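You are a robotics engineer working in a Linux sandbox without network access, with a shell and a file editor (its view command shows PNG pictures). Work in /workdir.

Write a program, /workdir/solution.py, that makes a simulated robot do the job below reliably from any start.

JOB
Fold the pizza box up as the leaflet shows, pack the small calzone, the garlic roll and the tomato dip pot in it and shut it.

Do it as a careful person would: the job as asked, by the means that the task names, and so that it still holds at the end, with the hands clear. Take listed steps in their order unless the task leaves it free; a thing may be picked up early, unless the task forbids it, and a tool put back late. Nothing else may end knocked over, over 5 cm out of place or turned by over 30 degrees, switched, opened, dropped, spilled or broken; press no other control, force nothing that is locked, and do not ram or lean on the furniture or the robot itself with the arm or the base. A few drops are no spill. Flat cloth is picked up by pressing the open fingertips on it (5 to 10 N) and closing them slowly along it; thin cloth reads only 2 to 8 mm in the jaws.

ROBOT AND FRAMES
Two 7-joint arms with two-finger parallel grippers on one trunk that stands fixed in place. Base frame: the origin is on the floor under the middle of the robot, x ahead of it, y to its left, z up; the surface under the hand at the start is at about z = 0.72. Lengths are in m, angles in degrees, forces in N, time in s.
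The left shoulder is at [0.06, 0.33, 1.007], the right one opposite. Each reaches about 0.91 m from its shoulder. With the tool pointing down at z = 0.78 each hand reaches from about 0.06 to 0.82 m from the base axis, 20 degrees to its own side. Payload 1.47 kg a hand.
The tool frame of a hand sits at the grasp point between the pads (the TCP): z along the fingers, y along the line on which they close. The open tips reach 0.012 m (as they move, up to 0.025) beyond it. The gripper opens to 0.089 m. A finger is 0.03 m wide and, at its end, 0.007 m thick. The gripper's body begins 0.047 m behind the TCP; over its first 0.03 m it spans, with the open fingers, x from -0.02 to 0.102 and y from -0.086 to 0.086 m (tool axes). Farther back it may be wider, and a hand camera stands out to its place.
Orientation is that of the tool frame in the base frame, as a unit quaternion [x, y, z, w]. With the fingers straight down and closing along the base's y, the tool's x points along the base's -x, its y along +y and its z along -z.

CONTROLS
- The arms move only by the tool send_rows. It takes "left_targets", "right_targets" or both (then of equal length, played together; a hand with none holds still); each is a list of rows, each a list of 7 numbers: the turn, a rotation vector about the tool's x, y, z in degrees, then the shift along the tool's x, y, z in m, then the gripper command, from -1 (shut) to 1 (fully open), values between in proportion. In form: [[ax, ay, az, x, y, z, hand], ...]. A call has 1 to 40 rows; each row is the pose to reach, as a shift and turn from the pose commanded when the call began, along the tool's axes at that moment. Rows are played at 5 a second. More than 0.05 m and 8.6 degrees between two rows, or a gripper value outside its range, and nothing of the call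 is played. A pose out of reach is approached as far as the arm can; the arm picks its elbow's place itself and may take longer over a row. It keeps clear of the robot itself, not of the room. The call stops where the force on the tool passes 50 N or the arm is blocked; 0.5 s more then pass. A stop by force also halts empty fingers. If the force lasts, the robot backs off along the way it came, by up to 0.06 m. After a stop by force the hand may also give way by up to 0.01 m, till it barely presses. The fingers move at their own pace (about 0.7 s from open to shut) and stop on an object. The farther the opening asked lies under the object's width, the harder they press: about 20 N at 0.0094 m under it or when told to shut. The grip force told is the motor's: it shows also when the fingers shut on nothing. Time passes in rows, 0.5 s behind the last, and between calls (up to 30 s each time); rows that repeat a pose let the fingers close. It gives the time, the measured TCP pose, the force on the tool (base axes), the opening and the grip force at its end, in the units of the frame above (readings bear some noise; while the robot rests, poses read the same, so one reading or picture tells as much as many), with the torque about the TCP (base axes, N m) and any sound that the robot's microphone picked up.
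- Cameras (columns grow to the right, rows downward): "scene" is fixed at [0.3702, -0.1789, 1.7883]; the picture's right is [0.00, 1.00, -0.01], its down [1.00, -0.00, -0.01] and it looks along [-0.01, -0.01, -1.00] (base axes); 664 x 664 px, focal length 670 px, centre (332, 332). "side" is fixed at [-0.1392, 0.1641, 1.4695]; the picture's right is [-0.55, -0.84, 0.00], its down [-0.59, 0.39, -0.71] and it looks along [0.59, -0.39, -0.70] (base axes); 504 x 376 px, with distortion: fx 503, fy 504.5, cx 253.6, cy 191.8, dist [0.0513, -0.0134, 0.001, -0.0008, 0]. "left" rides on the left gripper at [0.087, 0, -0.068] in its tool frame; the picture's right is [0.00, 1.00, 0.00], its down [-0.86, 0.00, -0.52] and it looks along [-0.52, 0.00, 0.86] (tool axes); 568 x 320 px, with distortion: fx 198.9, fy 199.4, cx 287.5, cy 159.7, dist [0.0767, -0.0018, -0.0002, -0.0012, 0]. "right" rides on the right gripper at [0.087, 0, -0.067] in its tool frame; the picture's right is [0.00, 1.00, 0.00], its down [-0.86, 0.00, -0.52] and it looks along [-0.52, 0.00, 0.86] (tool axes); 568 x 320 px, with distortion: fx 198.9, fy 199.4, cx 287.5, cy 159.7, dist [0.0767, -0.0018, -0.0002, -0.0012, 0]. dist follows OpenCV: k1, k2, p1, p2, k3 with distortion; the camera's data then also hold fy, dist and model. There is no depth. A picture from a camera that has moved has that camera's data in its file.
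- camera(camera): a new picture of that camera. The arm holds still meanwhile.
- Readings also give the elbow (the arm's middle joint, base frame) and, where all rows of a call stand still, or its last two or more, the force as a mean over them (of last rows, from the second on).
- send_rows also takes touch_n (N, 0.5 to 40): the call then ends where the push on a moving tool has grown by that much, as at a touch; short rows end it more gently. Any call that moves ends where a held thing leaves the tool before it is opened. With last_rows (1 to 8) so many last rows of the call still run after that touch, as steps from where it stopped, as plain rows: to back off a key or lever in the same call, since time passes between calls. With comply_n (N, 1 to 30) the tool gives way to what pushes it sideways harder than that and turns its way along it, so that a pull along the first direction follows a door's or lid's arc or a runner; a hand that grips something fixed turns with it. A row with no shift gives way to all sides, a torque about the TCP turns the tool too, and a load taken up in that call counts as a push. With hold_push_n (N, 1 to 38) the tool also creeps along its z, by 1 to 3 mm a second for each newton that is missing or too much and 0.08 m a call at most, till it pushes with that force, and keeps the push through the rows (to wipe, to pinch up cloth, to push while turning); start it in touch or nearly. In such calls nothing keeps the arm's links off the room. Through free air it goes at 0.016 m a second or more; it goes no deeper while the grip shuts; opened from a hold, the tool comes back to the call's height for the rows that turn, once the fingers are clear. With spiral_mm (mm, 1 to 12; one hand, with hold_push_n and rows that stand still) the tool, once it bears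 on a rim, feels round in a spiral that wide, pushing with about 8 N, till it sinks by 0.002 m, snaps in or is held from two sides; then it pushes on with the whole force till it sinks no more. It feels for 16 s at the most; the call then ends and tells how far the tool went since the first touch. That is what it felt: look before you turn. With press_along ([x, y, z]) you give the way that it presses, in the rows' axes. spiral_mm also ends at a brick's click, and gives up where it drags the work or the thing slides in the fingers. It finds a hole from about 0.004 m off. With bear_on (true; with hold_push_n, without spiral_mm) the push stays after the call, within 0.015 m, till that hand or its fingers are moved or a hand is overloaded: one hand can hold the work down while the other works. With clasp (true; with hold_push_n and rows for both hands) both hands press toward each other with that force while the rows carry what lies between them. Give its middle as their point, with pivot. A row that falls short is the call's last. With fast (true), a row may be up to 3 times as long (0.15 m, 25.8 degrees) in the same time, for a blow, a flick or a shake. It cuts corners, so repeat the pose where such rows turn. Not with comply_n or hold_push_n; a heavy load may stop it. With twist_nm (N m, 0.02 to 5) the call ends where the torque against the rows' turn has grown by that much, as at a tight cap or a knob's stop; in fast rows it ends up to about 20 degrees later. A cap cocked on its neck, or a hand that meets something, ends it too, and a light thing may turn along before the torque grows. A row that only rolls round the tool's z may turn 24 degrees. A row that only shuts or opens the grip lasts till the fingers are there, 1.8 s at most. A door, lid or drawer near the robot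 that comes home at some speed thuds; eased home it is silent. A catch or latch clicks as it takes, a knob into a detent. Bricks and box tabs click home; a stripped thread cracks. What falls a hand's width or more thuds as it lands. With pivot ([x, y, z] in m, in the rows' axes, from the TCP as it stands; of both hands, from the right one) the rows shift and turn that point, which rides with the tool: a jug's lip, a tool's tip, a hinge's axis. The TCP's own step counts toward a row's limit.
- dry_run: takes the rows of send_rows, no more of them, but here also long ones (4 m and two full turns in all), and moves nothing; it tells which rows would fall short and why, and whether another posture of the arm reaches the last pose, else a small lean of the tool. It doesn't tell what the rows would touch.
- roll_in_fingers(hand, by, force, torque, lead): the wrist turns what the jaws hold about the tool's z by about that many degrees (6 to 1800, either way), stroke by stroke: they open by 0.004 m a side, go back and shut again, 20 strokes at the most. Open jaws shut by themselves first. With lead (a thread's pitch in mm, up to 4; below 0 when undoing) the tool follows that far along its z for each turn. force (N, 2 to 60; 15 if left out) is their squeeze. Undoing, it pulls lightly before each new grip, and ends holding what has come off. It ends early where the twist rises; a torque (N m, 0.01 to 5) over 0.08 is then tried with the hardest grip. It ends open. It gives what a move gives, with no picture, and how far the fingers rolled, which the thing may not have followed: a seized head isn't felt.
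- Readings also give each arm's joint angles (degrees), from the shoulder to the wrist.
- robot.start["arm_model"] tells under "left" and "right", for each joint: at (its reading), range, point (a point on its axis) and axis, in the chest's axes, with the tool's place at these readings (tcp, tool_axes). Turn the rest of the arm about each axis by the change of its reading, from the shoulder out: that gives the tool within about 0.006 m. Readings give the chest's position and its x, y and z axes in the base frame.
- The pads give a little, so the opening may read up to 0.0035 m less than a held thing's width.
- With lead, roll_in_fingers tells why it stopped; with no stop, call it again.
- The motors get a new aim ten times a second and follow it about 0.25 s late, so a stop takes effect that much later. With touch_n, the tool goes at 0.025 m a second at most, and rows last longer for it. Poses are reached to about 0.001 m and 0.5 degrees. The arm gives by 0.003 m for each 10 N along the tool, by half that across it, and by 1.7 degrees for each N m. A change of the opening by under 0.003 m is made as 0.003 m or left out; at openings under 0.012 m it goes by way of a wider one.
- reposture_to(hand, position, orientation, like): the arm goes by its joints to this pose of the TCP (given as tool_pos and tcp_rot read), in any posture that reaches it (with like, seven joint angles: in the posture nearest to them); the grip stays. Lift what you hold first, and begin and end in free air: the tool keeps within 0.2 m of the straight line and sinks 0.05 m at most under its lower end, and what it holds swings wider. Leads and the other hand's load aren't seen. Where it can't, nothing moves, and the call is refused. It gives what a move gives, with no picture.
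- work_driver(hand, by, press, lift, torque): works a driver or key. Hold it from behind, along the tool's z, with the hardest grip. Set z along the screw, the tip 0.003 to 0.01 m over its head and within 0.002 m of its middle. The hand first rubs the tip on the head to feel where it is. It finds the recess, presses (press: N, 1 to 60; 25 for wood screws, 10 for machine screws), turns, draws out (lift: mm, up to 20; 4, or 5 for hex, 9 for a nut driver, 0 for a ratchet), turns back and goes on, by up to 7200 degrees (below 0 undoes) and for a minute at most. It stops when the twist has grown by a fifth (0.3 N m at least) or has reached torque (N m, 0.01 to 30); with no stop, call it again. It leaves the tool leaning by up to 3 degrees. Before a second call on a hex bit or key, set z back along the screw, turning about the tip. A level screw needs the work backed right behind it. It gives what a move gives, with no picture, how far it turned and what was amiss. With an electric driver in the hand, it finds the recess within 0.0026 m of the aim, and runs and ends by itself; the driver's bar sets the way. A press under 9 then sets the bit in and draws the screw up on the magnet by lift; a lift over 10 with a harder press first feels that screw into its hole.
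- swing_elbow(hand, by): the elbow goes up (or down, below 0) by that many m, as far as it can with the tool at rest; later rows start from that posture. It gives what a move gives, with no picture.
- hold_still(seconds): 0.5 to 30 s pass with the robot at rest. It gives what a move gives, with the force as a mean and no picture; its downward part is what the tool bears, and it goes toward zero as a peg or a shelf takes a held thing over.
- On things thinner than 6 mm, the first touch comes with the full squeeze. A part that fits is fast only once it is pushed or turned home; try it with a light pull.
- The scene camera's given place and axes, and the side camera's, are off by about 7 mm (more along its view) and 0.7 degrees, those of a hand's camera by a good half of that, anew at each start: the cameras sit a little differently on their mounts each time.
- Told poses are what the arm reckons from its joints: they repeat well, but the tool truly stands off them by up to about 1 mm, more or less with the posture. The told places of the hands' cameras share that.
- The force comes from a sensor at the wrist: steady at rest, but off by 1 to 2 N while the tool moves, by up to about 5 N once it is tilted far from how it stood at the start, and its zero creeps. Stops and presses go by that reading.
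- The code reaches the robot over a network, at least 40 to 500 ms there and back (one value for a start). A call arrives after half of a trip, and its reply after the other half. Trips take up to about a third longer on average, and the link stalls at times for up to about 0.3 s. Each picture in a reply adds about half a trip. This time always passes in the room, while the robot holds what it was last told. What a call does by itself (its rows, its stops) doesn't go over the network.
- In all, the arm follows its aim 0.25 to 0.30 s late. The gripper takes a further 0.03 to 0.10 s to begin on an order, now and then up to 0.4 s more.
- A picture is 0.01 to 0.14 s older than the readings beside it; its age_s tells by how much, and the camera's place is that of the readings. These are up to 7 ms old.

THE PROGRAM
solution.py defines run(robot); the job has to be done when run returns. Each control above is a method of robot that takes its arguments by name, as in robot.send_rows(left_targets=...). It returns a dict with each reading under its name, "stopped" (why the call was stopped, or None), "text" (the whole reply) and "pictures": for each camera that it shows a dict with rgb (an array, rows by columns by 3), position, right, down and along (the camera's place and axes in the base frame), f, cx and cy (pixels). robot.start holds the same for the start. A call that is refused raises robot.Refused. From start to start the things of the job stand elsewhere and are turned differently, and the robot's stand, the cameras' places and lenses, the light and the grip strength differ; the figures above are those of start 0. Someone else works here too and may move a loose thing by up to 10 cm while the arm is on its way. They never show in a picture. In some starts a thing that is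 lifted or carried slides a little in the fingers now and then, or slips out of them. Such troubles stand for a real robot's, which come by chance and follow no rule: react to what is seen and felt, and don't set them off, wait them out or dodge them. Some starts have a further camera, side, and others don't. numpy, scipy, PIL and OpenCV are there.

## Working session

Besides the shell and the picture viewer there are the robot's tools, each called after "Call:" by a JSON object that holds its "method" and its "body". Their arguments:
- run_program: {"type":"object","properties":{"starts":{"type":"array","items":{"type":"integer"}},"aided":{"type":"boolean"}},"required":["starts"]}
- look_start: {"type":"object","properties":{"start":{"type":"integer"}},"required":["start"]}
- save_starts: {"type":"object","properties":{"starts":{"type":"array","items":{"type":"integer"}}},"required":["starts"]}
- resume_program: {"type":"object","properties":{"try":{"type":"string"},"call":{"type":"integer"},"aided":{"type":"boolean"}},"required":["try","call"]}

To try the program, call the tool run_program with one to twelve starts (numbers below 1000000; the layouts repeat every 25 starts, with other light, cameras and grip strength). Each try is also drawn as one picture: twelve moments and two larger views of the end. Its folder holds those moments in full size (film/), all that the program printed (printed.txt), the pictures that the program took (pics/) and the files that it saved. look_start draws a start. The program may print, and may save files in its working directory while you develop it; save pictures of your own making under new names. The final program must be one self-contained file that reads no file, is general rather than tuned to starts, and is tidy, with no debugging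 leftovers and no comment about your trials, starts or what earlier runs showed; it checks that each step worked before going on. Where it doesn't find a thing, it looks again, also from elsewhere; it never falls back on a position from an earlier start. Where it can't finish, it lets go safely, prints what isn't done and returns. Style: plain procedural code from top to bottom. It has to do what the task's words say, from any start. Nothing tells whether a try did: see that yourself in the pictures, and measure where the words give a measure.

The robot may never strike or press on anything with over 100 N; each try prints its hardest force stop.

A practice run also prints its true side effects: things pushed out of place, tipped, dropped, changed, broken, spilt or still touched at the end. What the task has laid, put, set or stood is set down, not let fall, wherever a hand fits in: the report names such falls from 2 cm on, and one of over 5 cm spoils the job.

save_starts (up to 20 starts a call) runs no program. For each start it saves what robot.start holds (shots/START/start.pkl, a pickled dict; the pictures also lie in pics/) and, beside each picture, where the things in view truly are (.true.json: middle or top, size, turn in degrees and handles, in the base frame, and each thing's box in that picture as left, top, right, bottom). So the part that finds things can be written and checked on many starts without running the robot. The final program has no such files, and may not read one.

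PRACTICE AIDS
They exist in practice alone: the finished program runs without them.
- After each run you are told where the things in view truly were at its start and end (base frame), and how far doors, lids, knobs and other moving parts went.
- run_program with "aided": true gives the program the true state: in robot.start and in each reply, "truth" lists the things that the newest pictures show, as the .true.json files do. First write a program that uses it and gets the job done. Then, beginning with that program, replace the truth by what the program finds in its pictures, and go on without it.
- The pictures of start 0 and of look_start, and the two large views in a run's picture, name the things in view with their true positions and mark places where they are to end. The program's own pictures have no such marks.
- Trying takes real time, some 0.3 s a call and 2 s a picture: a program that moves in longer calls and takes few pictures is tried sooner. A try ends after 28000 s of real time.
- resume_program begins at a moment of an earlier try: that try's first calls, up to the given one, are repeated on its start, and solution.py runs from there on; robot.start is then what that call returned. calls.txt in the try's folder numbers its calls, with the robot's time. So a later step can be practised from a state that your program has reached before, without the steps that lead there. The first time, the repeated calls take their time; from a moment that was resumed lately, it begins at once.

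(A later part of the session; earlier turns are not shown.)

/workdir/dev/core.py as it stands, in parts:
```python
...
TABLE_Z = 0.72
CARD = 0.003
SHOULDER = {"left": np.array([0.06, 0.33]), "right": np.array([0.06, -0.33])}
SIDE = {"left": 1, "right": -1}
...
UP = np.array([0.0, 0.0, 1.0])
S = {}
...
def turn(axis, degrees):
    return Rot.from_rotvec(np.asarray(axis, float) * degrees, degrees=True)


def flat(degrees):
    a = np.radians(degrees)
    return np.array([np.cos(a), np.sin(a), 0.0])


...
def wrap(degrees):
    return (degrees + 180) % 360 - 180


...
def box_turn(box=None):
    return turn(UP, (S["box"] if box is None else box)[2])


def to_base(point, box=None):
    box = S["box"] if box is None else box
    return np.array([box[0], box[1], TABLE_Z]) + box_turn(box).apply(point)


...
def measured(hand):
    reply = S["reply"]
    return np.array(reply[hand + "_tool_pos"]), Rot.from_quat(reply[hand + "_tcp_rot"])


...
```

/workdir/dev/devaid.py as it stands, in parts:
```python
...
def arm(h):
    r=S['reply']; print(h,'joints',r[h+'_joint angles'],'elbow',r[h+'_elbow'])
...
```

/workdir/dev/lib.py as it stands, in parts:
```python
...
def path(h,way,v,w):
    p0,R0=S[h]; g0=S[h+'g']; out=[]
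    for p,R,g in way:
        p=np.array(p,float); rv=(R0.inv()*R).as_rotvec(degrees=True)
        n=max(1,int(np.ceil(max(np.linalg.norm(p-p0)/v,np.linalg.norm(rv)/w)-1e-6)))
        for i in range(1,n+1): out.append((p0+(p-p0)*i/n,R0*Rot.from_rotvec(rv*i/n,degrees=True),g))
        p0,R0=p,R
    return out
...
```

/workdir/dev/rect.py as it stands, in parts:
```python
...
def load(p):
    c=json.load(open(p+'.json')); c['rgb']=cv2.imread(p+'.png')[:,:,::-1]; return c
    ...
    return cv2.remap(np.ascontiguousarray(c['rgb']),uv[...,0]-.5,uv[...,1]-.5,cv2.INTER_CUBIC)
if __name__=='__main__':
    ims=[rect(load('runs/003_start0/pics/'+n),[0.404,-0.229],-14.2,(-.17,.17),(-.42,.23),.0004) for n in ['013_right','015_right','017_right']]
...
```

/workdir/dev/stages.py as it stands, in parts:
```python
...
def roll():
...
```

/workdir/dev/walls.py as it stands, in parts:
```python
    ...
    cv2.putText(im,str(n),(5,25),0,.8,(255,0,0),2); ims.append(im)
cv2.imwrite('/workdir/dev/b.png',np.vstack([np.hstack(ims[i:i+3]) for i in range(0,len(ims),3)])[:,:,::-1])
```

```bash
cd /workdir
ls runs/047_start1; cat > dev/kv.py <<'E'
import sys,glob,pickle,cv2,numpy as np
def loadk(run,pat='k*'):
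    return [pickle.load(open(f,'rb')) for f in sorted(glob.glob(f'/workdir/runs/{run}/{pat}.pkl')+glob.glob(f'/workdir/runs/{run}/*/{pat}.pkl'))]
def sheet(ims,cols,w=568,h=320,out='/workdir/dev/b.png',labels=None):
    o=[]
    for i,im in enumerate(ims):
        s=min(w/im.shape[1],h/im.shape[0]); im=cv2.resize(im,None,fx=s,fy=s,interpolation=cv2.INTER_CUBIC if s>1 else cv2.INTER_AREA)
        if im.ndim==2: im=np.dstack([im]*3)
        c=np.zeros((h,w,3),np.uint8); c[:im.shape[0],:im.shape[1]]=im[:h,:w]
        if labels: cv2.putText(c,str(labels[i]),(4,16),0,.5,(255,255,0),2)
        o.append(c)
    while len(o)%cols: o.append(o[0]*0)
    cv2.imwrite(out,np.vstack([np.hstack(o[i:i+cols]) for i in range(0,len(o),cols)])[:,:,::-1])
if __name__=='__main__':
    ks=[k for r in sys.argv[1].split(',') for k in loadk(r,sys.argv[2] if len(sys.argv)>2 else 'k*') if k['name']!='side']
    sheet([k['rgb'] for k in ks],3,labels=[k['name']+' '+k['tag'] for k in ks])
E
python3 dev/kv.py 047_start16,047_start20
```

```text
calls.txt
film
film.png
k001_left_.pkl
k002_right_.pkl
k003_right_.pkl
k004_right_.pkl
k005_scene_.pkl
k006_side_.pkl
k007_left_.pkl
pics
printed.txt
solution.py
```

View /workdir/dev/b.png

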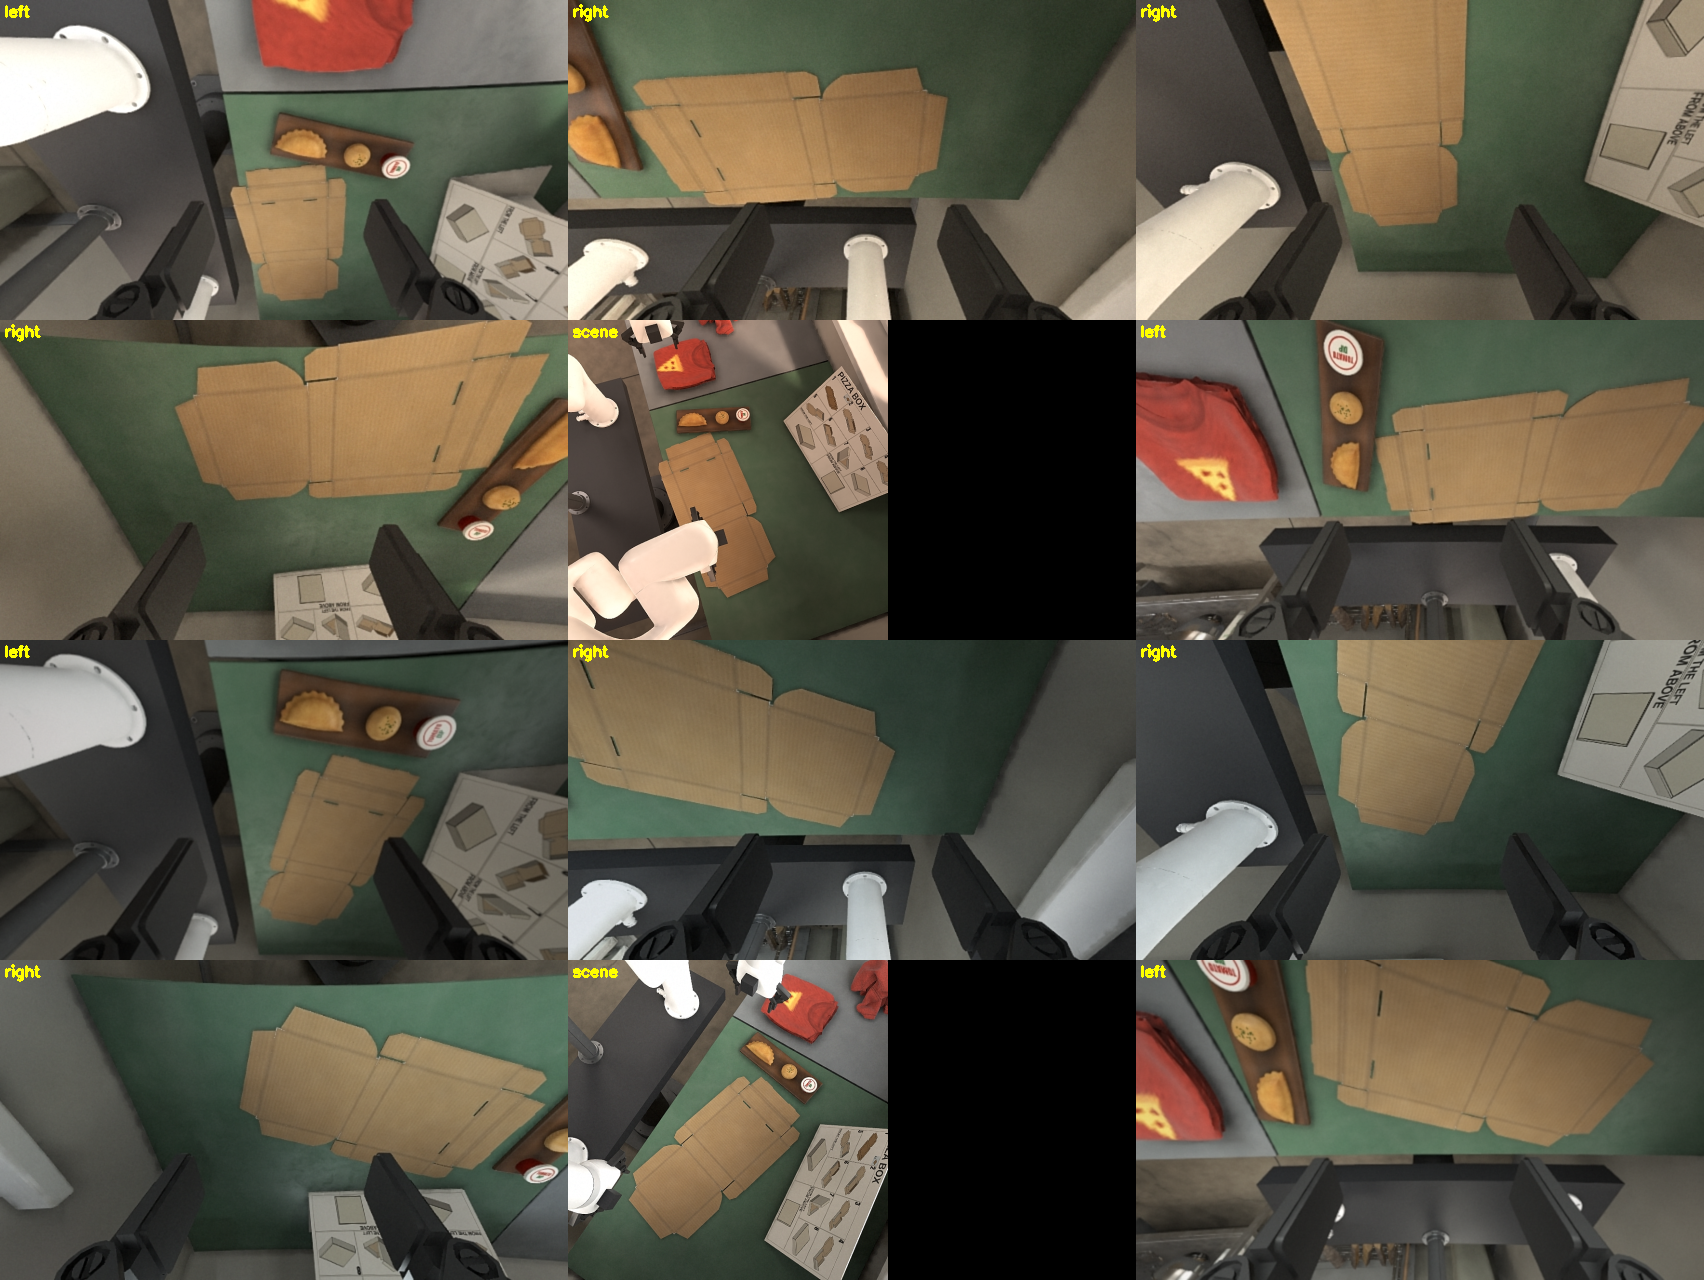

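```bash
cd /workdir; python3 - <<'E'
import sys; sys.path.insert(0,'dev')
from kv import *
k=loadk('047_start20'); a=k[3]['rgb']; b=k[1]['rgb']
ims=[a[20:140,230:443],b[20:140,100:313]]
for f in ['046_start0/pics/'+n for n in __import__('os').listdir('runs/046_start0/pics') if n.endswith('png')][:0]: pass
fs=sorted(glob.glob('runs/034_start0/pics/*.png'))[-4:]+sorted(glob.glob('runs/042_start0/pics/*.png'))[-4:]
print(fs)
ims+=[cv2.imread(f)[:,:,::-1] for f in fs[-4:]]
sheet(ims,2,w=800,h=450)
E
```

```text
['runs/034_start0/pics/274_scene.png', 'runs/034_start0/pics/285_scene.png', 'runs/034_start0/pics/302_scene.png', 'runs/042_start0/pics/403_side.png', 'runs/042_start0/pics/404_scene.png', 'runs/042_start0/pics/405_left.png', 'runs/042_start0/pics/406_right.png']
```

View /workdir/dev/b.png

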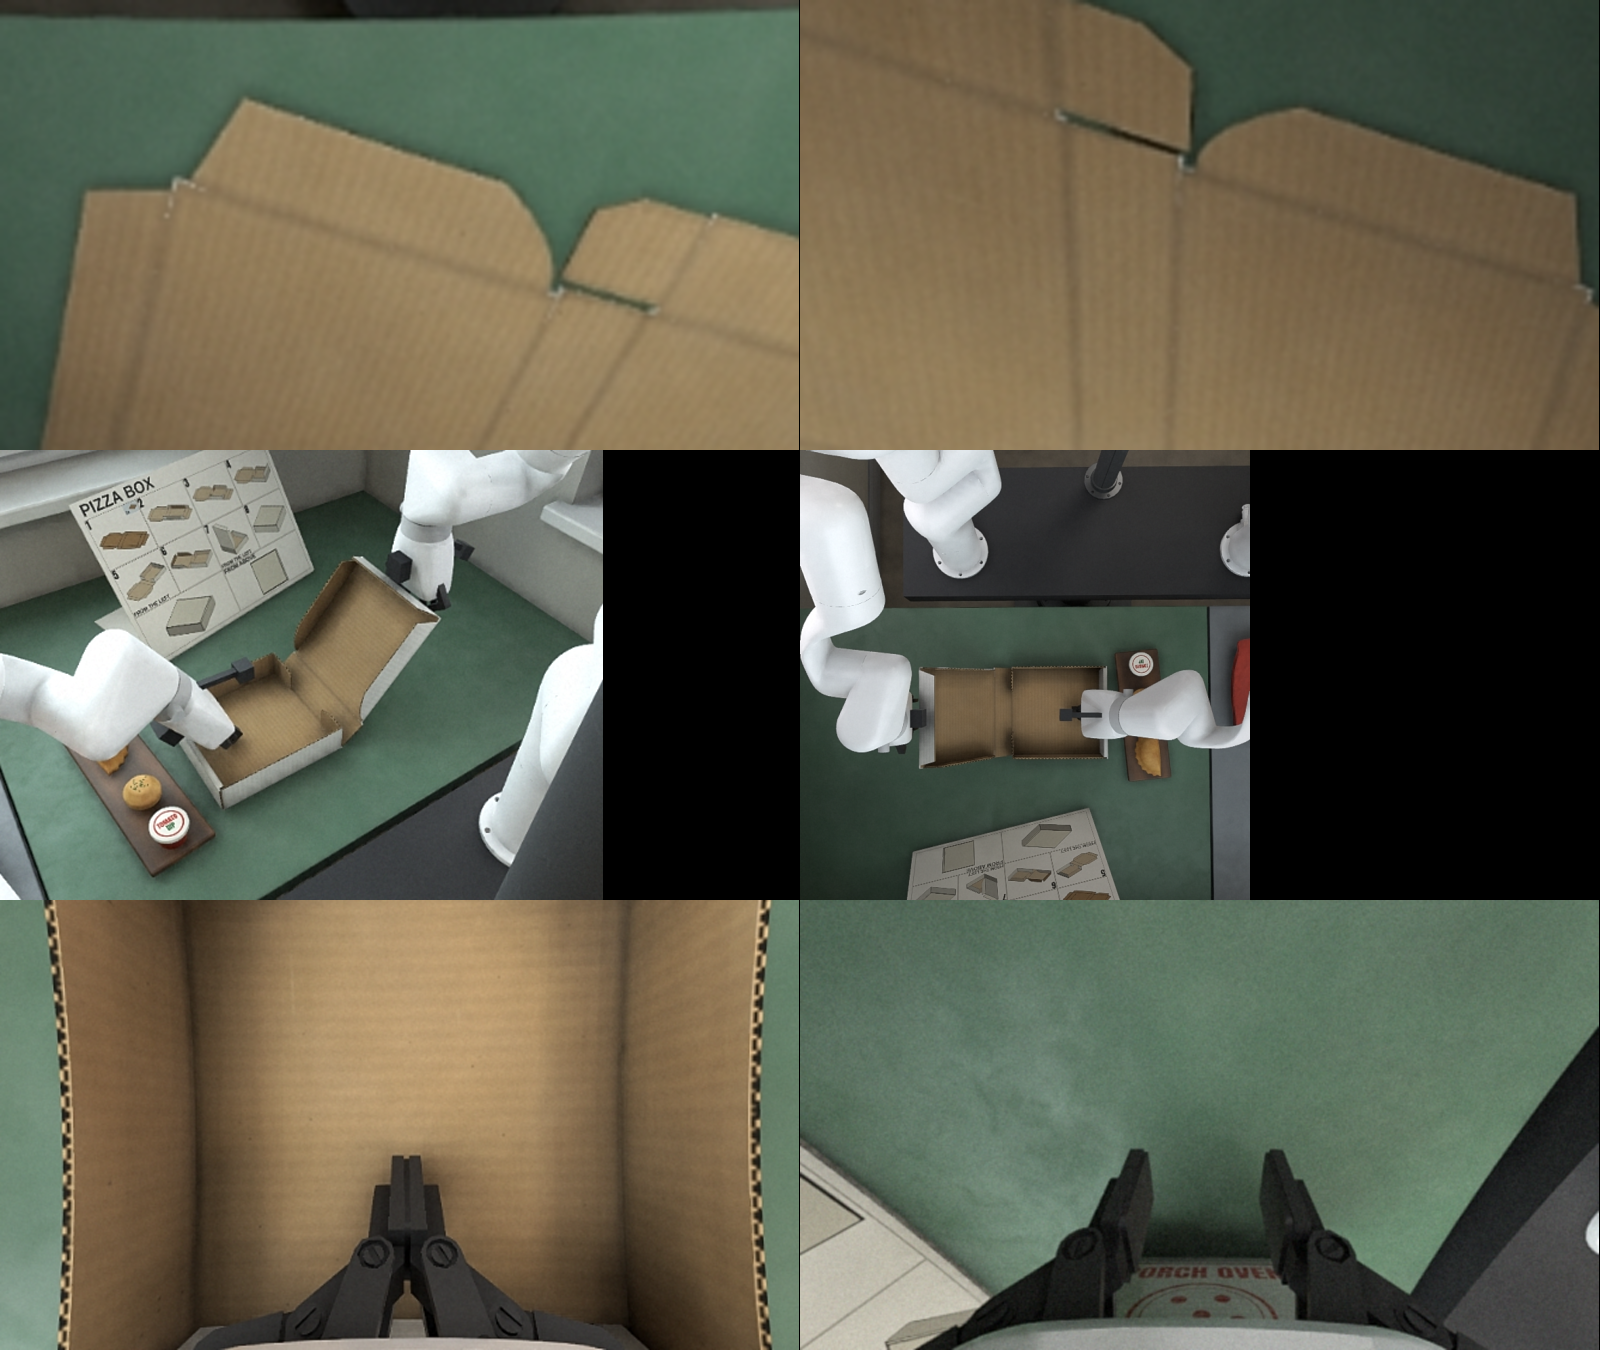

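```bash
cd /workdir; cat > dev/model.py <<'E'


def mirrored(outline):
    return outline + [(-x, y) for x, y in outline[::-1]]


def make_panels():
    """name: (parent, a point of the crease, the heading out from it, outline), all as on the flat blank.
    The box's X runs toward the far side wall and its Y toward the front wall."""
    panels = {
        "base": (None, (0, 0), 0, mirrored([(0.1015, -0.1065), (0.1015, 0.1066)])),
        "front": ("base", (0, 0.1066), 90, mirrored([(0.1, 0.1066), (0.1, 0.1547)])),
        "top": ("front", (0, 0.1547), 90, mirrored([(0.096, 0.1547), (0.096, 0.1613)])),
        "inner": ("top", (0, 0.1613), 90, mirrored([(0.096, 0.1613), (0.095, 0.207)])),
        "back": ("base", (0, -0.1065), -90, mirrored([(0.1, -0.1545), (0.1, -0.1065)])),
        "lid": ("back", (0, -0.1545), -90, mirrored([(0.097, -0.358), (0.097, -0.1545)])),
        "flap": ("lid", (0, -0.358), -90, mirrored([(0.083, -0.397), (0.094, -0.358)]))}
    for name, sign in (("far", 1), ("near", -1)):
        wall, out = name + " wall", 90 - 90 * sign
        for panel, parent, crease, heading, outline in (
                (wall, "base", (0.1015, 0), out,
                 [(0.1015, -0.1032), (0.1495, -0.1032), (0.1495, 0.1032), (0.1015, 0.1032)]),
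                (name + " front ear", wall, (0.125, 0.1032), 90,
                 [(0.1045, 0.1032), (0.147, 0.1032), (0.147, 0.143), (0.137, 0.161), (0.1045, 0.161)]),
                (name + " back ear", wall, (0.125, -0.1032), -90,
                 [(0.1045, -0.1032), (0.147, -0.1032), (0.147, -0.139), (0.137, -0.157), (0.1045, -0.157)]),
                (name + " wing", "lid", (0.097, -0.26), out,
                 [(0.097, -0.159), (0.109, -0.163), (0.122, -0.175), (0.13, -0.188), (0.135, -0.201),
                  (0.135, -0.335), (0.097, -0.349)])):
            panels[panel] = (parent, (sign * crease[0], crease[1]), heading, [(sign * x, y) for x, y in outline])
    return panels


PANELS = make_panels()
TABLE, BROWN, WHITE, UNKNOWN = range(4)


def panel_frames(box, folds):
    """For each panel the turn and shift that take its points from the flat blank to the base frame."""
    frames = {"base": (box_turn(box).as_matrix(), np.array([box[0], box[1], TABLE_Z]))}
    for name, (parent, crease, out, _) in PANELS.items():
        if parent:
            rot, shift = frames[parent]
            fold, pivot = turn(flat(out - 90), folds[name]).as_matrix(), np.array([*crease, CARD / 2])
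            frames[name] = rot @ fold, shift + rot @ (pivot - fold @ pivot)
    return frames


def panel_sides(name):
    corners = np.array(PANELS[name][3], float)
    runs = np.roll(corners, -1, axis=0) - corners
    normals = runs[:, ::-1] * [1, -1] / np.linalg.norm(runs, axis=1)[:, None]
    return corners, runs, normals * np.sign(np.sum(normals * (corners - corners.mean(0)), axis=1))[:, None]


def cast(origin, rays, frames):
    """What each ray meets first: its colour, the ray's length there and the panel's number (-1: the table)."""
    colour, which = np.full(len(rays), TABLE), np.full(len(rays), -1)
    depth = np.full(len(rays), np.inf)
    for number, name in enumerate(PANELS):
        rot, shift = frames[name]
        corners, _, normals = panel_sides(name)
        planes = np.vstack([-UP, UP, np.pad(normals, ((0, 0), (0, 1)))])
        gaps = np.r_[0, CARD, np.sum(normals * corners, axis=1)] - planes @ ((origin - shift) @ rot)
        rates = rays @ rot @ planes.T
        lengths = gaps / np.where(np.abs(rates) < 1e-9, 1e-9, rates)
        entries = np.where(rates < 0, lengths, -np.inf)
        entry = entries.max(1)
        hit = (entry > 0) & (entry < np.where(rates < 0, np.inf, lengths).min(1)) & (entry < depth)
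        depth[hit], which[hit] = entry[hit], number
        colour[hit] = np.where(entries[hit].argmax(1) == 0, WHITE, BROWN)
    return colour, depth, which
E
cat > dev/vis.py <<'E'


def make_view(camera, picture):
    left, _, right = np.linalg.svd([picture["right"], picture["down"], picture["along"]])
    return {"camera": camera, "rgb": np.asarray(picture["rgb"], np.float32), "axes": left @ right,
            "origin": np.array(picture["position"], float), "dist": picture.get("dist") or [0.0] * 5,
            "focal": np.array([picture["f"], picture.get("fy") or picture["f"]]),
            "middle": np.array([picture["cx"], picture["cy"]]) - 0.5}


def camera_pose(view, mount=None):
    """The camera's place and axes, set right by what is known of how it sits on its mount."""
    mount = S["mount"][view["camera"]] if mount is None else mount
    return view["origin"] + mount[:3] @ view["axes"], turn(mount[3:], 1).as_matrix() @ view["axes"]


def slopes(view, points, mount=None):
    origin, axes = camera_pose(view, mount)
    local = (points - origin) @ axes.T
    return local[..., :2] / np.maximum(local[..., 2:], 1e-4)


def pixels(view, slope):
    k1, k2, p1, p2, k3 = view["dist"]
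    x, y = np.moveaxis(np.clip(slope, -2, 2), -1, 0)
    r = x * x + y * y
    scale = 1 + k1 * r + k2 * r ** 2 + k3 * r ** 3
    bent = np.stack([x * scale + 2 * p1 * x * y + p2 * (r + 2 * x * x),
                     y * scale + p1 * (r + 2 * y * y) + 2 * p2 * x * y], -1)
    return bent * view["focal"] + view["middle"]


def sample(view, slope):
    """The picture's colours along a grid of sight lines; black outside the picture."""
    return cv2.remap(view["rgb"], pixels(view, slope).astype(np.float32), None, cv2.INTER_LINEAR)


def tint(rgb):
    """Green over red and green over blue, as logarithms: shade changes them little."""
    logs = np.log(rgb + 4)
    return logs[..., 1:2] - logs[..., ::2]
E
cat > dev/vt.py <<'E'
import sys; sys.path.insert(0,'/workdir/dev')
from kv import *
import cv2
from scipy.optimize import least_squares
for f in ('core.py','model.py','vis.py'): exec(open('/workdir/dev/'+f).read())
np.set_printoptions(precision=3,suppress=True,linewidth=200)
S['mount']={c:np.zeros(6) for c in ('left','right','scene','side')}
TN={'front':'front wall','top':'wall top','inner':'inner wall','back':'back wall','lid':'lid','flap':'lid flap'}
for a,b in (('far','left'),('near','right')):
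    TN.update({a+' wall':b+' side',a+' front ear':b+' front ear',a+' back ear':b+' back ear',a+' wing':b+' lid wing'})
PIV={'front':(0,.1066),'back':(0,-.1065),'far wall':(.1015,0),'near wall':(-.1015,0),'top':(0,.1547),'inner':(0,.1613),'lid':(0,-.1545),'flap':(0,-.358)}
def truth_of(k,fresh=False):
    T={t['name']:t for t in k['truth']} if fresh else k['all']
    folds={n:T.get('pizza box '+t,{}).get('now',0) for n,t in TN.items()}
    b=T.get('pizza box') or k['all']['pizza box']; box=np.array([*b['centre'][:2],wrap(b['yaw']-180)])
    cur={t['name'] for t in k['truth']}
    use=[n for n in PIV if 'pizza box '+TN[n] in T and (('pizza box '+TN[n]) in cur or max(map(abs,folds.values()))<1)]
    def res(p):
        fr=panel_frames(p,folds); r=[(p[2]-box[2])*.001,*(p[:2]-box[:2])]
        for n in use: r+=list((fr[n][0]@[*PIV[n],.0015]+fr[n][1]-T['pizza box '+TN[n]]['pivot'])[:2])
        return np.array(r)*1000
    return least_squares(res,box,x_scale=[.001,.001,.1]).x,folds
E
python3 - <<'E'
exec(open('/workdir/dev/vt.py').read())
for s in (1,5,9,10,12,13,16,18,19,20,21,23):
    ks=loadk(f'047_start{s}'); box,folds=truth_of(ks[-1]); S['box']=box
    o=[]
    for k in (ks[1],ks[4],ks[6]):
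        v=make_view(k['name'],k)
        X,Y=np.meshgrid(np.arange(-.09,.09,.005),np.arange(-.35,.19,.005)); P=to_base(np.c_[X.ravel(),Y.ravel(),X.ravel()*0]).reshape(*X.shape,3)
        c=sample(v,slopes(v,P)).reshape(-1,3); c=c[c.sum(1)>20]; t=tint(c)
        X,Y=np.meshgrid(np.arange(.165,.2,.005),np.arange(-.35,.19,.005)); P=to_base(np.c_[X.ravel(),Y.ravel(),X.ravel()*0]).reshape(*X.shape,3)
        c2=sample(v,slopes(v,P)).reshape(-1,3); c2=c2[c2.sum(1)>20]; t2=tint(c2)
        o.append(f"{k['name'][:2]} card{np.median(t,0).round(2)} {np.median(c[:,0]):3.0f} tab{np.median(t2,0).round(2)} {np.median(c2[:,1]):3.0f}")
    print(s,box,' | '.join(o))
print({a:b for a,b in ks[1].items() if a not in('rgb','truth','all','reply')})
E
```

```text
Traceback (most recent call last):
  File "<stdin>", line 6, in <module>
  File "<string>", line 6, in make_view
ValueError: The truth value of an array with more than one element is ambiguous. Use a.any() or a.all()
```

```bash
cd /workdir; sed -i 's/picture.get("dist") or \[0.0\] \* 5/picture.get("dist", np.zeros(5))/; s/picture.get("fy") or picture\["f"\]/picture.get("fy", picture["f"])/' dev/vis.py
python3 - <<'E'
exec(open('/workdir/dev/vt.py').read())
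for s in (1,5,9,10,12,13,16,18,19,20,21,23):
    ks=loadk(f'047_start{s}'); box,folds=truth_of(ks[-1]); S['box']=box
    o=[]
    for k in (ks[1],ks[4],ks[6]):
        v=make_view(k['name'],k)
        X,Y=np.meshgrid(np.arange(-.09,.09,.005),np.arange(-.35,.19,.005)); P=to_base(np.c_[X.ravel(),Y.ravel(),X.ravel()*0]).reshape(*X.shape,3)
        c=sample(v,slopes(v,P)).reshape(-1,3); c=c[c.sum(1)>20]; t=tint(c)
        X,Y=np.meshgrid(np.arange(.165,.2,.005),np.arange(-.35,.19,.005)); P=to_base(np.c_[X.ravel(),Y.ravel(),X.ravel()*0]).reshape(*X.shape,3)
        c2=sample(v,slopes(v,P)).reshape(-1,3); c2=c2[c2.sum(1)>20]; t2=tint(c2)
        o.append(f"{k['name'][:2]} card{np.median(t,0).round(2)} {np.median(c[:,0]):3.0f} tab{np.median(t2,0).round(2)} {np.median(c2[:,1]):3.0f}")
    print(s,box,' | '.join(o))
print({a:b for a,b in ks[1].items() if a not in('rgb','truth','all','reply')})
E
```

```text
1 [ 0.381 -0.164 34.604] ri card[-0.18  0.31] 162 tab[0.23 0.17] 120 | sc card[-0.17  0.28] 169 tab[0.21 0.13] 125 | le card[-0.17  0.28] 181 tab[0.24 0.15] 133
5 [ 0.377 -0.135 18.423] ri card[-0.23  0.36] 190 tab[0.16 0.2 ] 132 | sc card[-0.23  0.32] 184 tab[0.17 0.21] 110 | le card[-0.25  0.36] 177 tab[0.17 0.23] 106
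9 [ 0.331 -0.115  2.132] ri card[-0.23  0.32] 158 tab[0.17 0.18]  94 | sc card[-0.18  0.28] 124 tab[0.27 0.16]  74 | le card[-0.18  0.29] 170 tab[0.23 0.16] 101
10 [  0.458  -0.191 -27.575] ri card[-0.18  0.3 ] 173 tab[0.2  0.16] 103 | sc card[-0.2   0.32] 150 tab[0.19 0.18]  91 | le card[-0.22  0.34] 172 tab[0.17 0.2 ] 108
12 [  0.559  -0.191 -18.872] ri card[-0.14  0.28] 147 tab[0.26 0.15]  86 | sc card[-0.17  0.3 ] 147 tab[0.23 0.16]  90 | le card[-0.14  0.27] 171 tab[nan nan] nan
13 [ 0.508 -0.178 10.854] ri card[-0.2   0.33] 163 tab[nan nan] nan | sc card[-0.18  0.3 ] 172 tab[0.21 0.16] 128 | le card[-0.16  0.29] 186 tab[nan nan] nan
16 [ 0.372 -0.083  5.168] ri card[-0.25  0.42] 176 tab[0.15 0.27]  98 | sc card[-0.34  0.43] 165 tab[0.09 0.29]  84 | le card[-0.23  0.36] 162 tab[0.19 0.23]  94
18 [ 0.411 -0.223  4.596] ri card[-0.23  0.37] 163 tab[0.21 0.25]  97 | sc card[-0.24  0.35] 150 tab[0.17 0.26]  82 | le card[-0.19  0.32] 146 tab[0.25 0.21]  91
19 [ 0.435 -0.202 -6.857] ri card[-0.13  0.25] 153 tab[0.28 0.12]  79 | sc card[-0.14  0.26] 123 tab[0.26 0.13]  65 | le card[-0.14  0.26] 126 tab[0.28 0.14]  63
20 [  0.485   0.022 -15.404] ri card[-0.16  0.31] 134 tab[0.26 0.18]  67 | sc card[-0.22  0.34] 157 tab[0.2  0.22]  72 | le card[-0.2   0.34] 144 tab[0.19 0.19]  66
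21 [ 0.375 -0.103  3.788] ri card[-0.26  0.37] 189 tab[0.15 0.28] 113 | sc card[-0.28  0.36] 170 tab[0.13 0.27] 102 | le card[-0.26  0.37] 169 tab[0.15 0.29] 103
23 [  0.416  -0.182 -11.931] ri card[-0.21  0.33] 158 tab[0.2 0.2]  83 | sc card[-0.2   0.29] 148 tab[0.21 0.19]  73 | le card[-0.21  0.32] 121 tab[0.2  0.19]  67
{'position': array([ 0.587, -0.3  ,  1.118]), 'right': array([ 0.001, -1.   ,  0.003]), 'down': array([-0.855,  0.001,  0.519]), 'along': array([-0.519, -0.003, -0.855]), 'f': 198.9, 'cx': 287.5, 'cy': 159.7, 'fy': 199.4, 'dist': array([ 0.077, -0.002, -0.   , -0.001,  0.   ]), 'model': 'radial', 'age_s': 0.052, 'name': 'right', 'tag': ''}
numpy/_core/fromnumeric.py:3860: RuntimeWarning: Mean of empty slice.
  return _methods._mean(a, axis=axis, dtype=dtype,
numpy/_core/_methods.py:136: RuntimeWarning: invalid value encountered in divide
  ret = um.true_divide(
numpy/_core/_methods.py:144: RuntimeWarning: invalid value encountered in divide
  ret = ret.dtype.type(ret / rcount)
```

```bash
cd /workdir; cat > dev/vis.py <<'E'


def unit(v):
    return v / np.linalg.norm(v, axis=-1, keepdims=True)


def tint(rgb):
    """Green over red and green over blue, as logarithms: shade changes them little."""
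    logs = np.log(rgb + 4)
    return logs[..., 1:2] - logs[..., ::2]


def arm_balls(hand, with_gripper):
    """Balls (middle, radius) that together cover one arm."""
    pos, rot = measured(hand)
    elbow, cuff = np.array(S["reply"][hand + "_elbow"]), pos + rot.apply([0, 0, -0.24])
    wrist = cuff + 0.076 * unit(np.append(SHOULDER[hand] - cuff[:2], 0))
    chain = [np.append(SHOULDER[hand], TABLE_Z), np.append(SHOULDER[hand], 1.007), elbow, wrist]
    balls = [(p, 0.07) for a, b in zip(chain, chain[1:]) for p in np.linspace(a, b, 7)]
    if with_gripper:
        balls += [(pos + rot.apply([0, y, -0.075]), 0.04) for y in (-0.05, 0, 0.05)]
        balls += [(pos + rot.apply([0, 0, -z]), 0.065) for z in (0.13, 0.18, 0.24)]
    return balls


def make_view(camera, picture):
    left, _, right = np.linalg.svd([picture["right"], picture["down"], picture["along"]])
    rgb = np.asarray(picture["rgb"], np.float32)
    coarse = cv2.blur(rgb, (5, 5))[::4, ::4]
    tints = tint(coarse)
    green = (tints[..., 0] > 0.02) & (tints.sum(-1) > 0.28)
    if green.sum() > 200:
        S["light", camera] = np.median(tints[green], axis=0) - TINTS[TABLE], np.median(coarse[green][:, 1])
    view = {"camera": camera, "axes": left @ right, "origin": np.array(picture["position"], float),
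            "dist": picture.get("dist", np.zeros(5)), "middle": np.array([picture["cx"], picture["cy"]]) - 0.5,
            "focal": np.array([picture["f"], picture.get("fy", picture["f"])]),
            "light": S.get(("light", camera), (np.zeros(2), 90.0))}
    shown = np.ones(rgb.shape[:2], np.uint8)
    for centre, radius in [ball for hand in SIDE for ball in arm_balls(hand, hand != camera)]:
        sight = centre - view["origin"]
        if sight @ view["axes"][2] > radius:
            u = unit(np.cross(sight, view["axes"][1]))
            rim = [centre + radius * (x * u + y * unit(np.cross(sight, u))) for x, y, _ in map(flat, range(0, 360, 30))]
            cv2.fillPoly(shown, [pixels(view, slopes(view, np.array(rim))).astype(np.int32)], 0)
    if camera in SIDE:
        shown[int(0.9 * len(shown)):] = 0
    view["rgb"] = rgb * shown[..., None]
    return view


def camera_pose(view, mount=None):
    """The camera's place and axes, set right by what is known of how it sits on its mount."""
    mount = S["mount"][view["camera"]] if mount is None else mount
    return view["origin"] + mount[:3] @ view["axes"], turn(mount[3:], 1).as_matrix() @ view["axes"]


def slopes(view, points, mount=None):
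    """The sight lines to points, as x and y over depth in the camera's axes."""
    origin, axes = camera_pose(view, mount)
    local = (points - origin) @ axes.T
    return local[..., :2] / np.maximum(local[..., 2:], 1e-4)


def pixels(view, slope):
    k1, k2, p1, p2, k3 = view["dist"]
    x, y = np.moveaxis(np.clip(slope, -2, 2), -1, 0)
    r = x * x + y * y
    scale = 1 + k1 * r + k2 * r ** 2 + k3 * r ** 3
    bent = np.stack([x * scale + 2 * p1 * x * y + p2 * (r + 2 * x * x),
                     y * scale + p1 * (r + 2 * y * y) + 2 * p2 * x * y], -1)
    return bent * view["focal"] + view["middle"]


def sample(view, slope):
    """The picture's colours along a grid of sight lines; black where the picture tells nothing."""
    return cv2.remap(view["rgb"], pixels(view, slope).astype(np.float32), None, cv2.INTER_LINEAR)


def likeness(view, rgb):
    """How much each colour looks like the table, the card's brown inside and its white outside (0 to 1)."""
    shade, brightness = view["light"]
    gaps = np.sum((tint(rgb)[..., None, :] - shade - TINTS) ** 2, axis=-1)
    odds = np.exp(-gaps / 0.02) * (rgb[..., 1:2] > np.array([0.15, 0.3, 0.8]) * brightness)
    odds[..., WHITE] += 1e-9
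    whole = odds.sum(-1, keepdims=True) + np.exp(-gaps[..., WHITE:] / 0.02) * (rgb[..., 1:2] <= 0.8 * brightness)
    return odds / (whole + 0.004)


def expected(view, slope, frames):
    origin, axes = camera_pose(view)
    rays = np.concatenate([slope, np.ones_like(slope[..., :1])], -1).reshape(-1, 3) @ axes
    return cast(origin, rays, frames)[0].reshape(slope.shape[:-1])


def edge_samples():
    rows = []
    for number, name in enumerate(PANELS):
        for corner, run in zip(*panel_sides(name)[:2]):
            count = int(np.linalg.norm(run) / 0.006) + 1
            rows += [[number, *(corner + run * (i + 0.5) / count), z, *unit(run), 0]
                     for i in range(count) for z in (0, CARD)]
    rows = np.array(rows)
    return rows[:, 0].astype(int), rows[:, 1:4], rows[:, 4:]


EDGES = edge_samples()


def edge_points(frames, chosen, ahead=0.0):
    panel, point, run = (part[chosen] for part in EDGES)
    rots, shifts = (np.array([frames[name][i] for name in PANELS])[panel] for i in (0, 1))
    return np.einsum("nij,nj->ni", rots, point + ahead * run) + shifts


def match_edges(view, frames, span):
    """Looks for the box's edges within `span` pixels of where they should be.
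    Returns the samples found, their sight lines and normals, and how many could have been found."""
    chosen = np.arange(len(EDGES[0]))
    slope = slopes(view, edge_points(frames, chosen))
    normal = unit((slopes(view, edge_points(frames, chosen, 0.001)) - slope)[:, ::-1] * [1, -1] + 1e-12)
    def across(offsets):
        return slope[chosen, None] + normal[chosen, None] * np.asarray(offsets)[..., None] / view["focal"][0]
    chosen = chosen[sample(view, across([-4, 0, 4])).min((1, 2)) > 0]
    if len(chosen):
        c = expected(view, across([-3.5, -1.5, -0.3, 0.3, 1.5, 3.5]), frames).T
        clear = (c[0] == c[1]) & (c[2] != c[3]) & (c[4] == c[5]) & (c[1] != c[4])
        chosen, before, after = chosen[clear], c[1][clear], c[4][clear]
    if not len(chosen):
        return chosen, slope[chosen], normal[chosen], 0
    rows, offsets = np.arange(len(chosen)), np.arange(-span - 4, span + 5)
    like = cv2.blur(likeness(view, sample(view, across(offsets))), (4, 1))
    score = np.minimum(like[rows, 2:-6, before], like[rows, 7:-1, after])
    best = (score - 0.15 * np.abs(offsets[4:-4]) / span).argmax(1)
    rgb = sample(view, across(offsets[best + 4][:, None] + np.arange(-4, 5)))
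    middle, change = (TINTS[before] + TINTS[after]) / 2 + view["light"][0], TINTS[before] - TINTS[after]
    level = np.sum((tint(rgb) - middle[:, None]) * change[:, None], axis=-1) * rgb.mean(-1)
    high, low = level[:, :2].mean(1, keepdims=True), level[:, -2:].mean(1, keepdims=True)
    fine = np.clip((level[:, 2:-2] - low) / np.maximum(high - low, 1e-6), -0.2, 1.2).sum(1) - 2.5
    found = score[rows, best] > 0.6
    target = across((offsets[best + 4] + fine)[:, None])[:, 0]
    return chosen[found], target[found], normal[chosen][found], len(chosen)


def fit_box(views, loose, spans=(10, 4, 3), calibrate=False):
    """Fits the box's place, the folds in `loose` (name: doubt in degrees) and, if asked, the cameras' mounts
    to the edges in the views. Returns the share of edges that fit and the doubt left in place (m) and turn."""
    cameras = sorted({view["camera"] for view in views}) if calibrate else []
    prior = np.r_[S["box"], [S["folds"][name] for name in loose], np.zeros(6 * len(cameras))]
    doubt = np.r_[0.05, 0.05, 10, list(loose.values()), ([0.005] * 3 + [0.6] * 3) * len(cameras)]
    def state(change):
        values = prior + change * doubt
        mounts = dict(zip(cameras, values[3 + len(loose):].reshape(-1, 6)))
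        return values[:3], {**S["folds"], **dict(zip(loose, values[3:]))}, {**S["mount"], **mounts}
    def misses(change):
        box, folds, mounts = state(change)
        frames = panel_frames(box, folds)
        return np.concatenate([
            np.sum((slopes(view, edge_points(frames, chosen), mounts[view["camera"]]) - target) * normal, axis=1)
            * view["focal"][0] for view, (chosen, target, normal, _) in zip(views, matches)])
    change = np.zeros(len(prior))
    for span in spans:
        matches = [match_edges(view, panel_frames(S["box"], S["folds"]), span) for view in views]
        miss = misses(change)
        rates = np.stack([(misses(change + step) - miss) / 0.001 for step in np.eye(len(change)) * 0.001], 1)
        step = np.zeros(len(change))
        for scale in np.geomspace(span, 0.8, 8):
            weights = 0.25 / (1 + ((miss + rates @ step) / scale) ** 2) ** 2
            stiffness = (rates.T * weights) @ rates + np.eye(len(change))
            step = -np.linalg.solve(stiffness, (rates.T * weights) @ miss + change)
        change += step
        S["box"], S["folds"], S["mount"] = state(change)
    left = np.sqrt(np.diag(np.linalg.inv(stiffness))) * doubt
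    S["doubt"] = dict(zip(loose, left[3:]))
    S['dbg'] = matches, misses(change)
    return np.sum(np.abs(misses(change)) < 1.5) / max(sum(m[3] for m in matches), 1), left[:2].max(), left[2]


def table_grid(xs, ys, z=0.0):
    x, y = np.meshgrid(xs, ys, indexing="ij")
    return np.stack([x, y, np.full_like(x, TABLE_Z + z)], -1)


def search_box(views, reach, yaws):
    """Tries every place within `reach` (x, y) of the last known one and each of the turns; takes the best."""
    cell = 0.005
    xs, ys = (S["box"][i] + cell * np.arange(-int(half / cell), int(half / cell) + 1)
              for i, half in enumerate(np.add(reach, [0.33, 0.44])))
    dx, dy = (int(r / cell) for r in reach)
    grids = [slopes(view, table_grid(xs, ys)) for view in views]
    likes = [likeness(view, sample(view, grid)).astype(np.float32) for view, grid in zip(views, grids)]
    best = -np.inf, S["box"]
    for yaw in yaws:
        frames, score = panel_frames([*S["box"][:2], yaw], S["folds"]), 0
        for view, grid, like in zip(views, grids, likes):
            colours = expected(view, grid[dx:-dx, dy:-dy], frames)
            near = cv2.dilate((colours != TABLE).astype(np.uint8), np.ones((9, 9), np.uint8))
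            pattern = np.array([[1, -1, 0], [-1, 1, -0.5], [-1, -0.5, 0.5]])[colours] * near[..., None]
            score = score + cv2.matchTemplate(like, pattern.astype(np.float32), cv2.TM_CCORR)
        i, j = np.unravel_index(score.argmax(), score.shape)
        if score[i, j] > best[0]:
            best = score[i, j], S["box"] * [1, 1, 0] + [(i - dx) * cell, (j - dy) * cell, yaw]
    S["box"] = best[1]
E
sed -i 's/^TABLE, BROWN, WHITE, UNKNOWN = range(4)/TABLE, BROWN, WHITE = range(3)\nTINTS = np.array([[0.25, 0.15], [-0.16, 0.29], [0.01, 0.02]])/' dev/model.py
cat >> dev/vt.py <<'E'
def view_of(k):
    S['reply']=k['reply']; return make_view(k['name'],k)
def fresh():
    for k in list(S):
        del S[k]
    S['mount']={c:np.zeros(6) for c in ('left','right','scene','side')}; S['folds']={n:0.0 for n in TN}
def overlay(views,scale=1):
    matches,miss=S['dbg']; o=[]; i=0; fr=panel_frames(S['box'],S['folds'])
    for v,m in zip(views,matches):
        im=cv2.resize(v['rgb'].astype(np.uint8),None,fx=scale,fy=scale,interpolation=cv2.INTER_CUBIC)
        for p,e in zip(pixels(v,m[1]),miss[i:i+len(m[0])]):
            cv2.circle(im,tuple(((p+.5)*scale).astype(int)),1,(0,255,255) if abs(e)<.7 else (255,255,0) if abs(e)<1.5 else (255,0,0),-1)
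        i+=len(m[0]); o.append(im)
    return o
E
cat > dev/t1.py <<'E'
exec(open('/workdir/dev/vt.py').read())
import time
R={}
for s in (1,5,9,10,12,13,16,18,19,20,21,23):
    ks=[k for k in loadk(f'047_start{s}') if k['name']!='side']; box,folds=truth_of(ks[-1]); fresh(); t=time.time()
    vs=[view_of(k) for k in ks]; S['box']=np.array([.45,-.13,0])
    search_box([vs[1],vs[3],vs[4]],(.2,.25),range(-45,46,5)); c=S['box']-box; t1=time.time()-t
    q=fit_box(vs,{},(12,8,4,3,3),True)
    e=(S['box']-box)*[1000,1000,1]; ms,miss=S['dbg']
    i=0
    for v,m in zip(vs,ms):
        fr=panel_frames(S['box'],S['folds'])
        for c_,r,n in zip(m[0],miss[i:i+len(m[0])],m[2]):
            p=EDGES[1][c_]; name=list(PANELS)[EDGES[0][c_]]; cs,runs,ns=panel_sides(name); j=np.argmin(np.abs(np.sum((p[:2]-cs)*ns,1)))
            P=edge_points(fr,[c_])[0]; d=(slopes(v,P+fr[name][0]@[*ns[j]*.001,0])-slopes(v,P))@n*v['focal'][0]
            if abs(d)>.4: R.setdefault((name,j),[]).append(-r/d)
        i+=len(m[0])
    print(s,'coarse',c*[1000,1000,1],'err',e.round(2),np.round(q,4),'rms',np.median(np.abs(miss)).round(2),f'{t1:.1f}s {time.time()-t:.1f}s',(S['mount']['right']*[1000,1000,1000,1,1,1]).round(1))
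    if s==16: sheet(overlay(vs),3)
print({f'{k[0]}{k[1]}':round(float(np.median(v)),1) for k,v in sorted(R.items())})
E
python3 dev/t1.py
```

```text
1 coarse [-0.607 -1.406  0.396] err [-0.29 -0.29 -0.  ] [0.848 0.    0.155] rms 0.25 3.2s 4.2s [ 1.6  4.1  6.1 -0.1 -0.1 -0.5]
5 coarse [3.23  4.963 1.577] err [ 1.77 -0.06  0.16] [0.928 0.    0.128] rms 0.3 3.1s 4.2s [ 0.8 -4.9 -6.8 -0.2 -0.1 -0.2]
9 coarse [ 3.923 -0.252 -2.132] err [ 1.48 -2.36 -0.3 ] [0.727 0.    0.124] rms 0.34 3.2s 4.2s [ 5.8 -2.5  3.   0.   0.1 -0.2]
10 coarse [2.351 0.905 2.575] err [1.27 0.14 0.24] [0.771 0.    0.156] rms 0.24 3.2s 4.3s [ 1.4 -3.3 -2.2 -0.2  0.4 -0.3]
12 coarse [ 6.164 -8.538 -1.128] err [-0.01 -1.1  -0.04] [0.798 0.001 0.174] rms 0.27 3.2s 4.2s [ 0.5 -1.7 -4.7  0.1 -0.5 -0.1]
13 coarse [-7.929  3.089 -0.854] err [-0.93 -0.29 -0.08] [0.854 0.    0.145] rms 0.28 3.1s 4.1s [ 0.3 -0.6  6.2  0.2 -0.5 -0.3]
16 coarse [-1.812 -2.067 -0.168] err [-0.04 -0.66  0.01] [0.745 0.    0.127] rms 0.36 3.0s 4.0s [-0.3  0.5 10.  -0.4  0.3  0.4]
18 coarse [-0.744 -1.99   0.404] err [ 0.05  0.8  -0.05] [0.899 0.    0.141] rms 0.34 3.2s 4.3s [-1.1 -3.1  8.3  0.4 -0.3 -0.3]
19 coarse [-0.463 -3.069  1.857] err [-1.39  0.05 -0.46] [0.901 0.    0.121] rms 0.27 3.2s 4.4s [-1.6 -1.   1.7 -0.2  0.4  0.1]
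20 coarse [ 0.092 -1.927  0.404] err [-0.21 -1.59  0.03] [0.911 0.001 0.105] rms 0.34 3.2s 4.3s [-0.   2.9  7.4 -0.  -0.5  0.1]
21 coarse [-0.336 -1.663  1.212] err [0.11 0.06 0.06] [0.904 0.    0.109] rms 0.32 3.1s 4.2s [-0.9 -0.5  7.3  0.2  0.2 -0.4]
23 coarse [-0.949 -2.986  1.931] err [0.8  0.12 0.41] [0.782 0.    0.12 ] rms 0.24 3.2s 4.3s [ 0.6 -1.   5.7  0.4  0.3 -0.1]
{'far back ear1': 0.1, 'far back ear2': 0.3, 'far back ear3': 1.8, 'far front ear1': 0.4, 'far front ear2': 0.5, 'far front ear3': 1.2, 'far front ear4': -1.0, 'far wall1': -0.3, 'far wing0': -4.3, 'far wing1': -1.9, 'far wing2': -2.0, 'far wing3': -1.0, 'far wing4': 1.1, 'far wing5': 0.9, 'flap0': -3.0, 'flap2': -2.1, 'flap3': -0.3, 'front1': 5.2, 'inner0': 1.8, 'inner1': 0.1, 'inner2': 1.3, 'lid0': -1.2, 'lid2': -0.2, 'lid3': -0.9, 'near back ear1': 0.5, 'near back ear2': 0.6, 'near back ear3': 1.5, 'near front ear1': 0.1, 'near front ear2': 0.2, 'near front ear3': 1.5, 'near front ear4': 0.9, 'near wall1': -0.2, 'near wing1': -1.2, 'near wing2': -1.1, 'near wing3': -0.4, 'near wing4': 1.4, 'near wing5': 1.2, 'top0': 1.3, 'top2': 1.2}
```

```bash
cd /workdir; cat > dev/t2.py <<'E'
exec(open('/workdir/dev/vt.py').read())
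res=.0004; X,Y=np.meshgrid(np.arange(.165,-.0,-res),np.arange(.22,-.41,-res),indexing='ij'); acc=0; wt=0
for s in (1,5,10,12,13,18,19,20,21,23):
    ks=[k for k in loadk(f'047_start{s}') if k['name']!='side']; box,folds=truth_of(ks[-1]); fresh()
    vs=[view_of(k) for k in ks]; S['box']=box.copy(); fit_box(vs,{},(12,8,4,3,3),True)
    for v in vs:
      if v['camera']=='scene': continue
      for sg in (1,-1):
        P=to_base(np.c_[sg*X.ravel(),Y.ravel(),X.ravel()*0+.002]).reshape(*X.shape,3); rgb=sample(v,slopes(v,P)); l=likeness(v,rgb)
        o,ax=camera_pose(v); d=np.linalg.norm(P-o,axis=-1); w=(l[...,:2].sum(-1)>.7)/d**6
        acc=acc+np.nan_to_num(rgb/v['light'][1]*100*w[...,None]); wt=wt+w
im=np.clip(acc/np.maximum(wt,1e-9)[...,None],0,255).astype(np.uint8); im2=im.copy()
for n in PANELS:
    c=np.array(PANELS[n][3]); cv2.polylines(im2,[(np.c_[(.22-c[:,1])/res,(.165-c[:,0])/res]*16).astype(np.int32)],True,(0,0,255),1,cv2.LINE_AA,4)
cv2.imwrite('dev/b.png',np.vstack([im[:230],im2[:230]])[:,:,::-1])
g=tint(im.astype(np.float32))[...,0]<.03
def xedge(y): j=int((.22-y)/res); return round(.165-res*np.argmax(g[:,j]),4)
print([(y,xedge(y)) for y in (.2,.18,.159,.155,.15,.145,.14,.12,0,-.12,-.135,-.14,-.145,-.15,-.155,-.162,-.165,-.17,-.175,-.18,-.185,-.19,-.195,-.2,-.205,-.21,-.25,-.33,-.335,-.34,-.345,-.35,-.355,-.362,-.37,-.38,-.39,-.394)])
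def yend(x,y0,d):
    i=int((.165-x)/res); j=int((.22-y0)/res)
    while g[i,j]: j+=d
    return round(.22-j*res,4)
print([(x,yend(x,.12,-1),yend(x,-.12,1)) for x in (.01,.03,.04,.06,.07,.08,.11,.12,.13)])
E
python3 dev/t2.py
```

```text
[(0.2, np.float64(0.097)), (0.18, np.float64(0.0982)), (0.159, np.float64(0.1394)), (0.155, np.float64(0.141)), (0.15, np.float64(0.1438)), (0.145, np.float64(0.1462)), (0.14, np.float64(0.1474)), (0.12, np.float64(0.1474)), (0, np.float64(0.1498)), (-0.12, np.float64(0.1482)), (-0.135, np.float64(0.1478)), (-0.14, np.float64(0.1474)), (-0.145, np.float64(0.145)), (-0.15, np.float64(0.1426)), (-0.155, np.float64(0.1402)), (-0.162, np.float64(0.109)), (-0.165, np.float64(0.111)), (-0.17, np.float64(0.1162)), (-0.175, np.float64(0.1202)), (-0.18, np.float64(0.1242)), (-0.185, np.float64(0.127)), (-0.19, np.float64(0.1302)), (-0.195, np.float64(0.1326)), (-0.2, np.float64(0.1354)), (-0.205, np.float64(0.1366)), (-0.21, np.float64(0.1374)), (-0.25, np.float64(0.1374)), (-0.33, np.float64(0.1378)), (-0.335, np.float64(0.1366)), (-0.34, np.float64(0.1278)), (-0.345, np.float64(0.1158)), (-0.35, np.float64(0.103)), (-0.355, np.float64(0.0974)), (-0.362, np.float64(0.0922)), (-0.37, np.float64(0.0894)), (-0.38, np.float64(0.0866)), (-0.39, np.float64(0.0834)), (-0.394, np.float64(0.0822))]
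[(0.01, 0.2076, -0.3984), (0.03, 0.2076, -0.3984), (0.04, 0.21, -0.3984), (0.06, 0.2108, -0.3984), (0.07, 0.2104, -0.3984), (0.08, 0.208, -0.3968), (0.11, 0.1632, -0.1612), (0.12, 0.1636, -0.16), (0.13, 0.1632, -0.16)]
```

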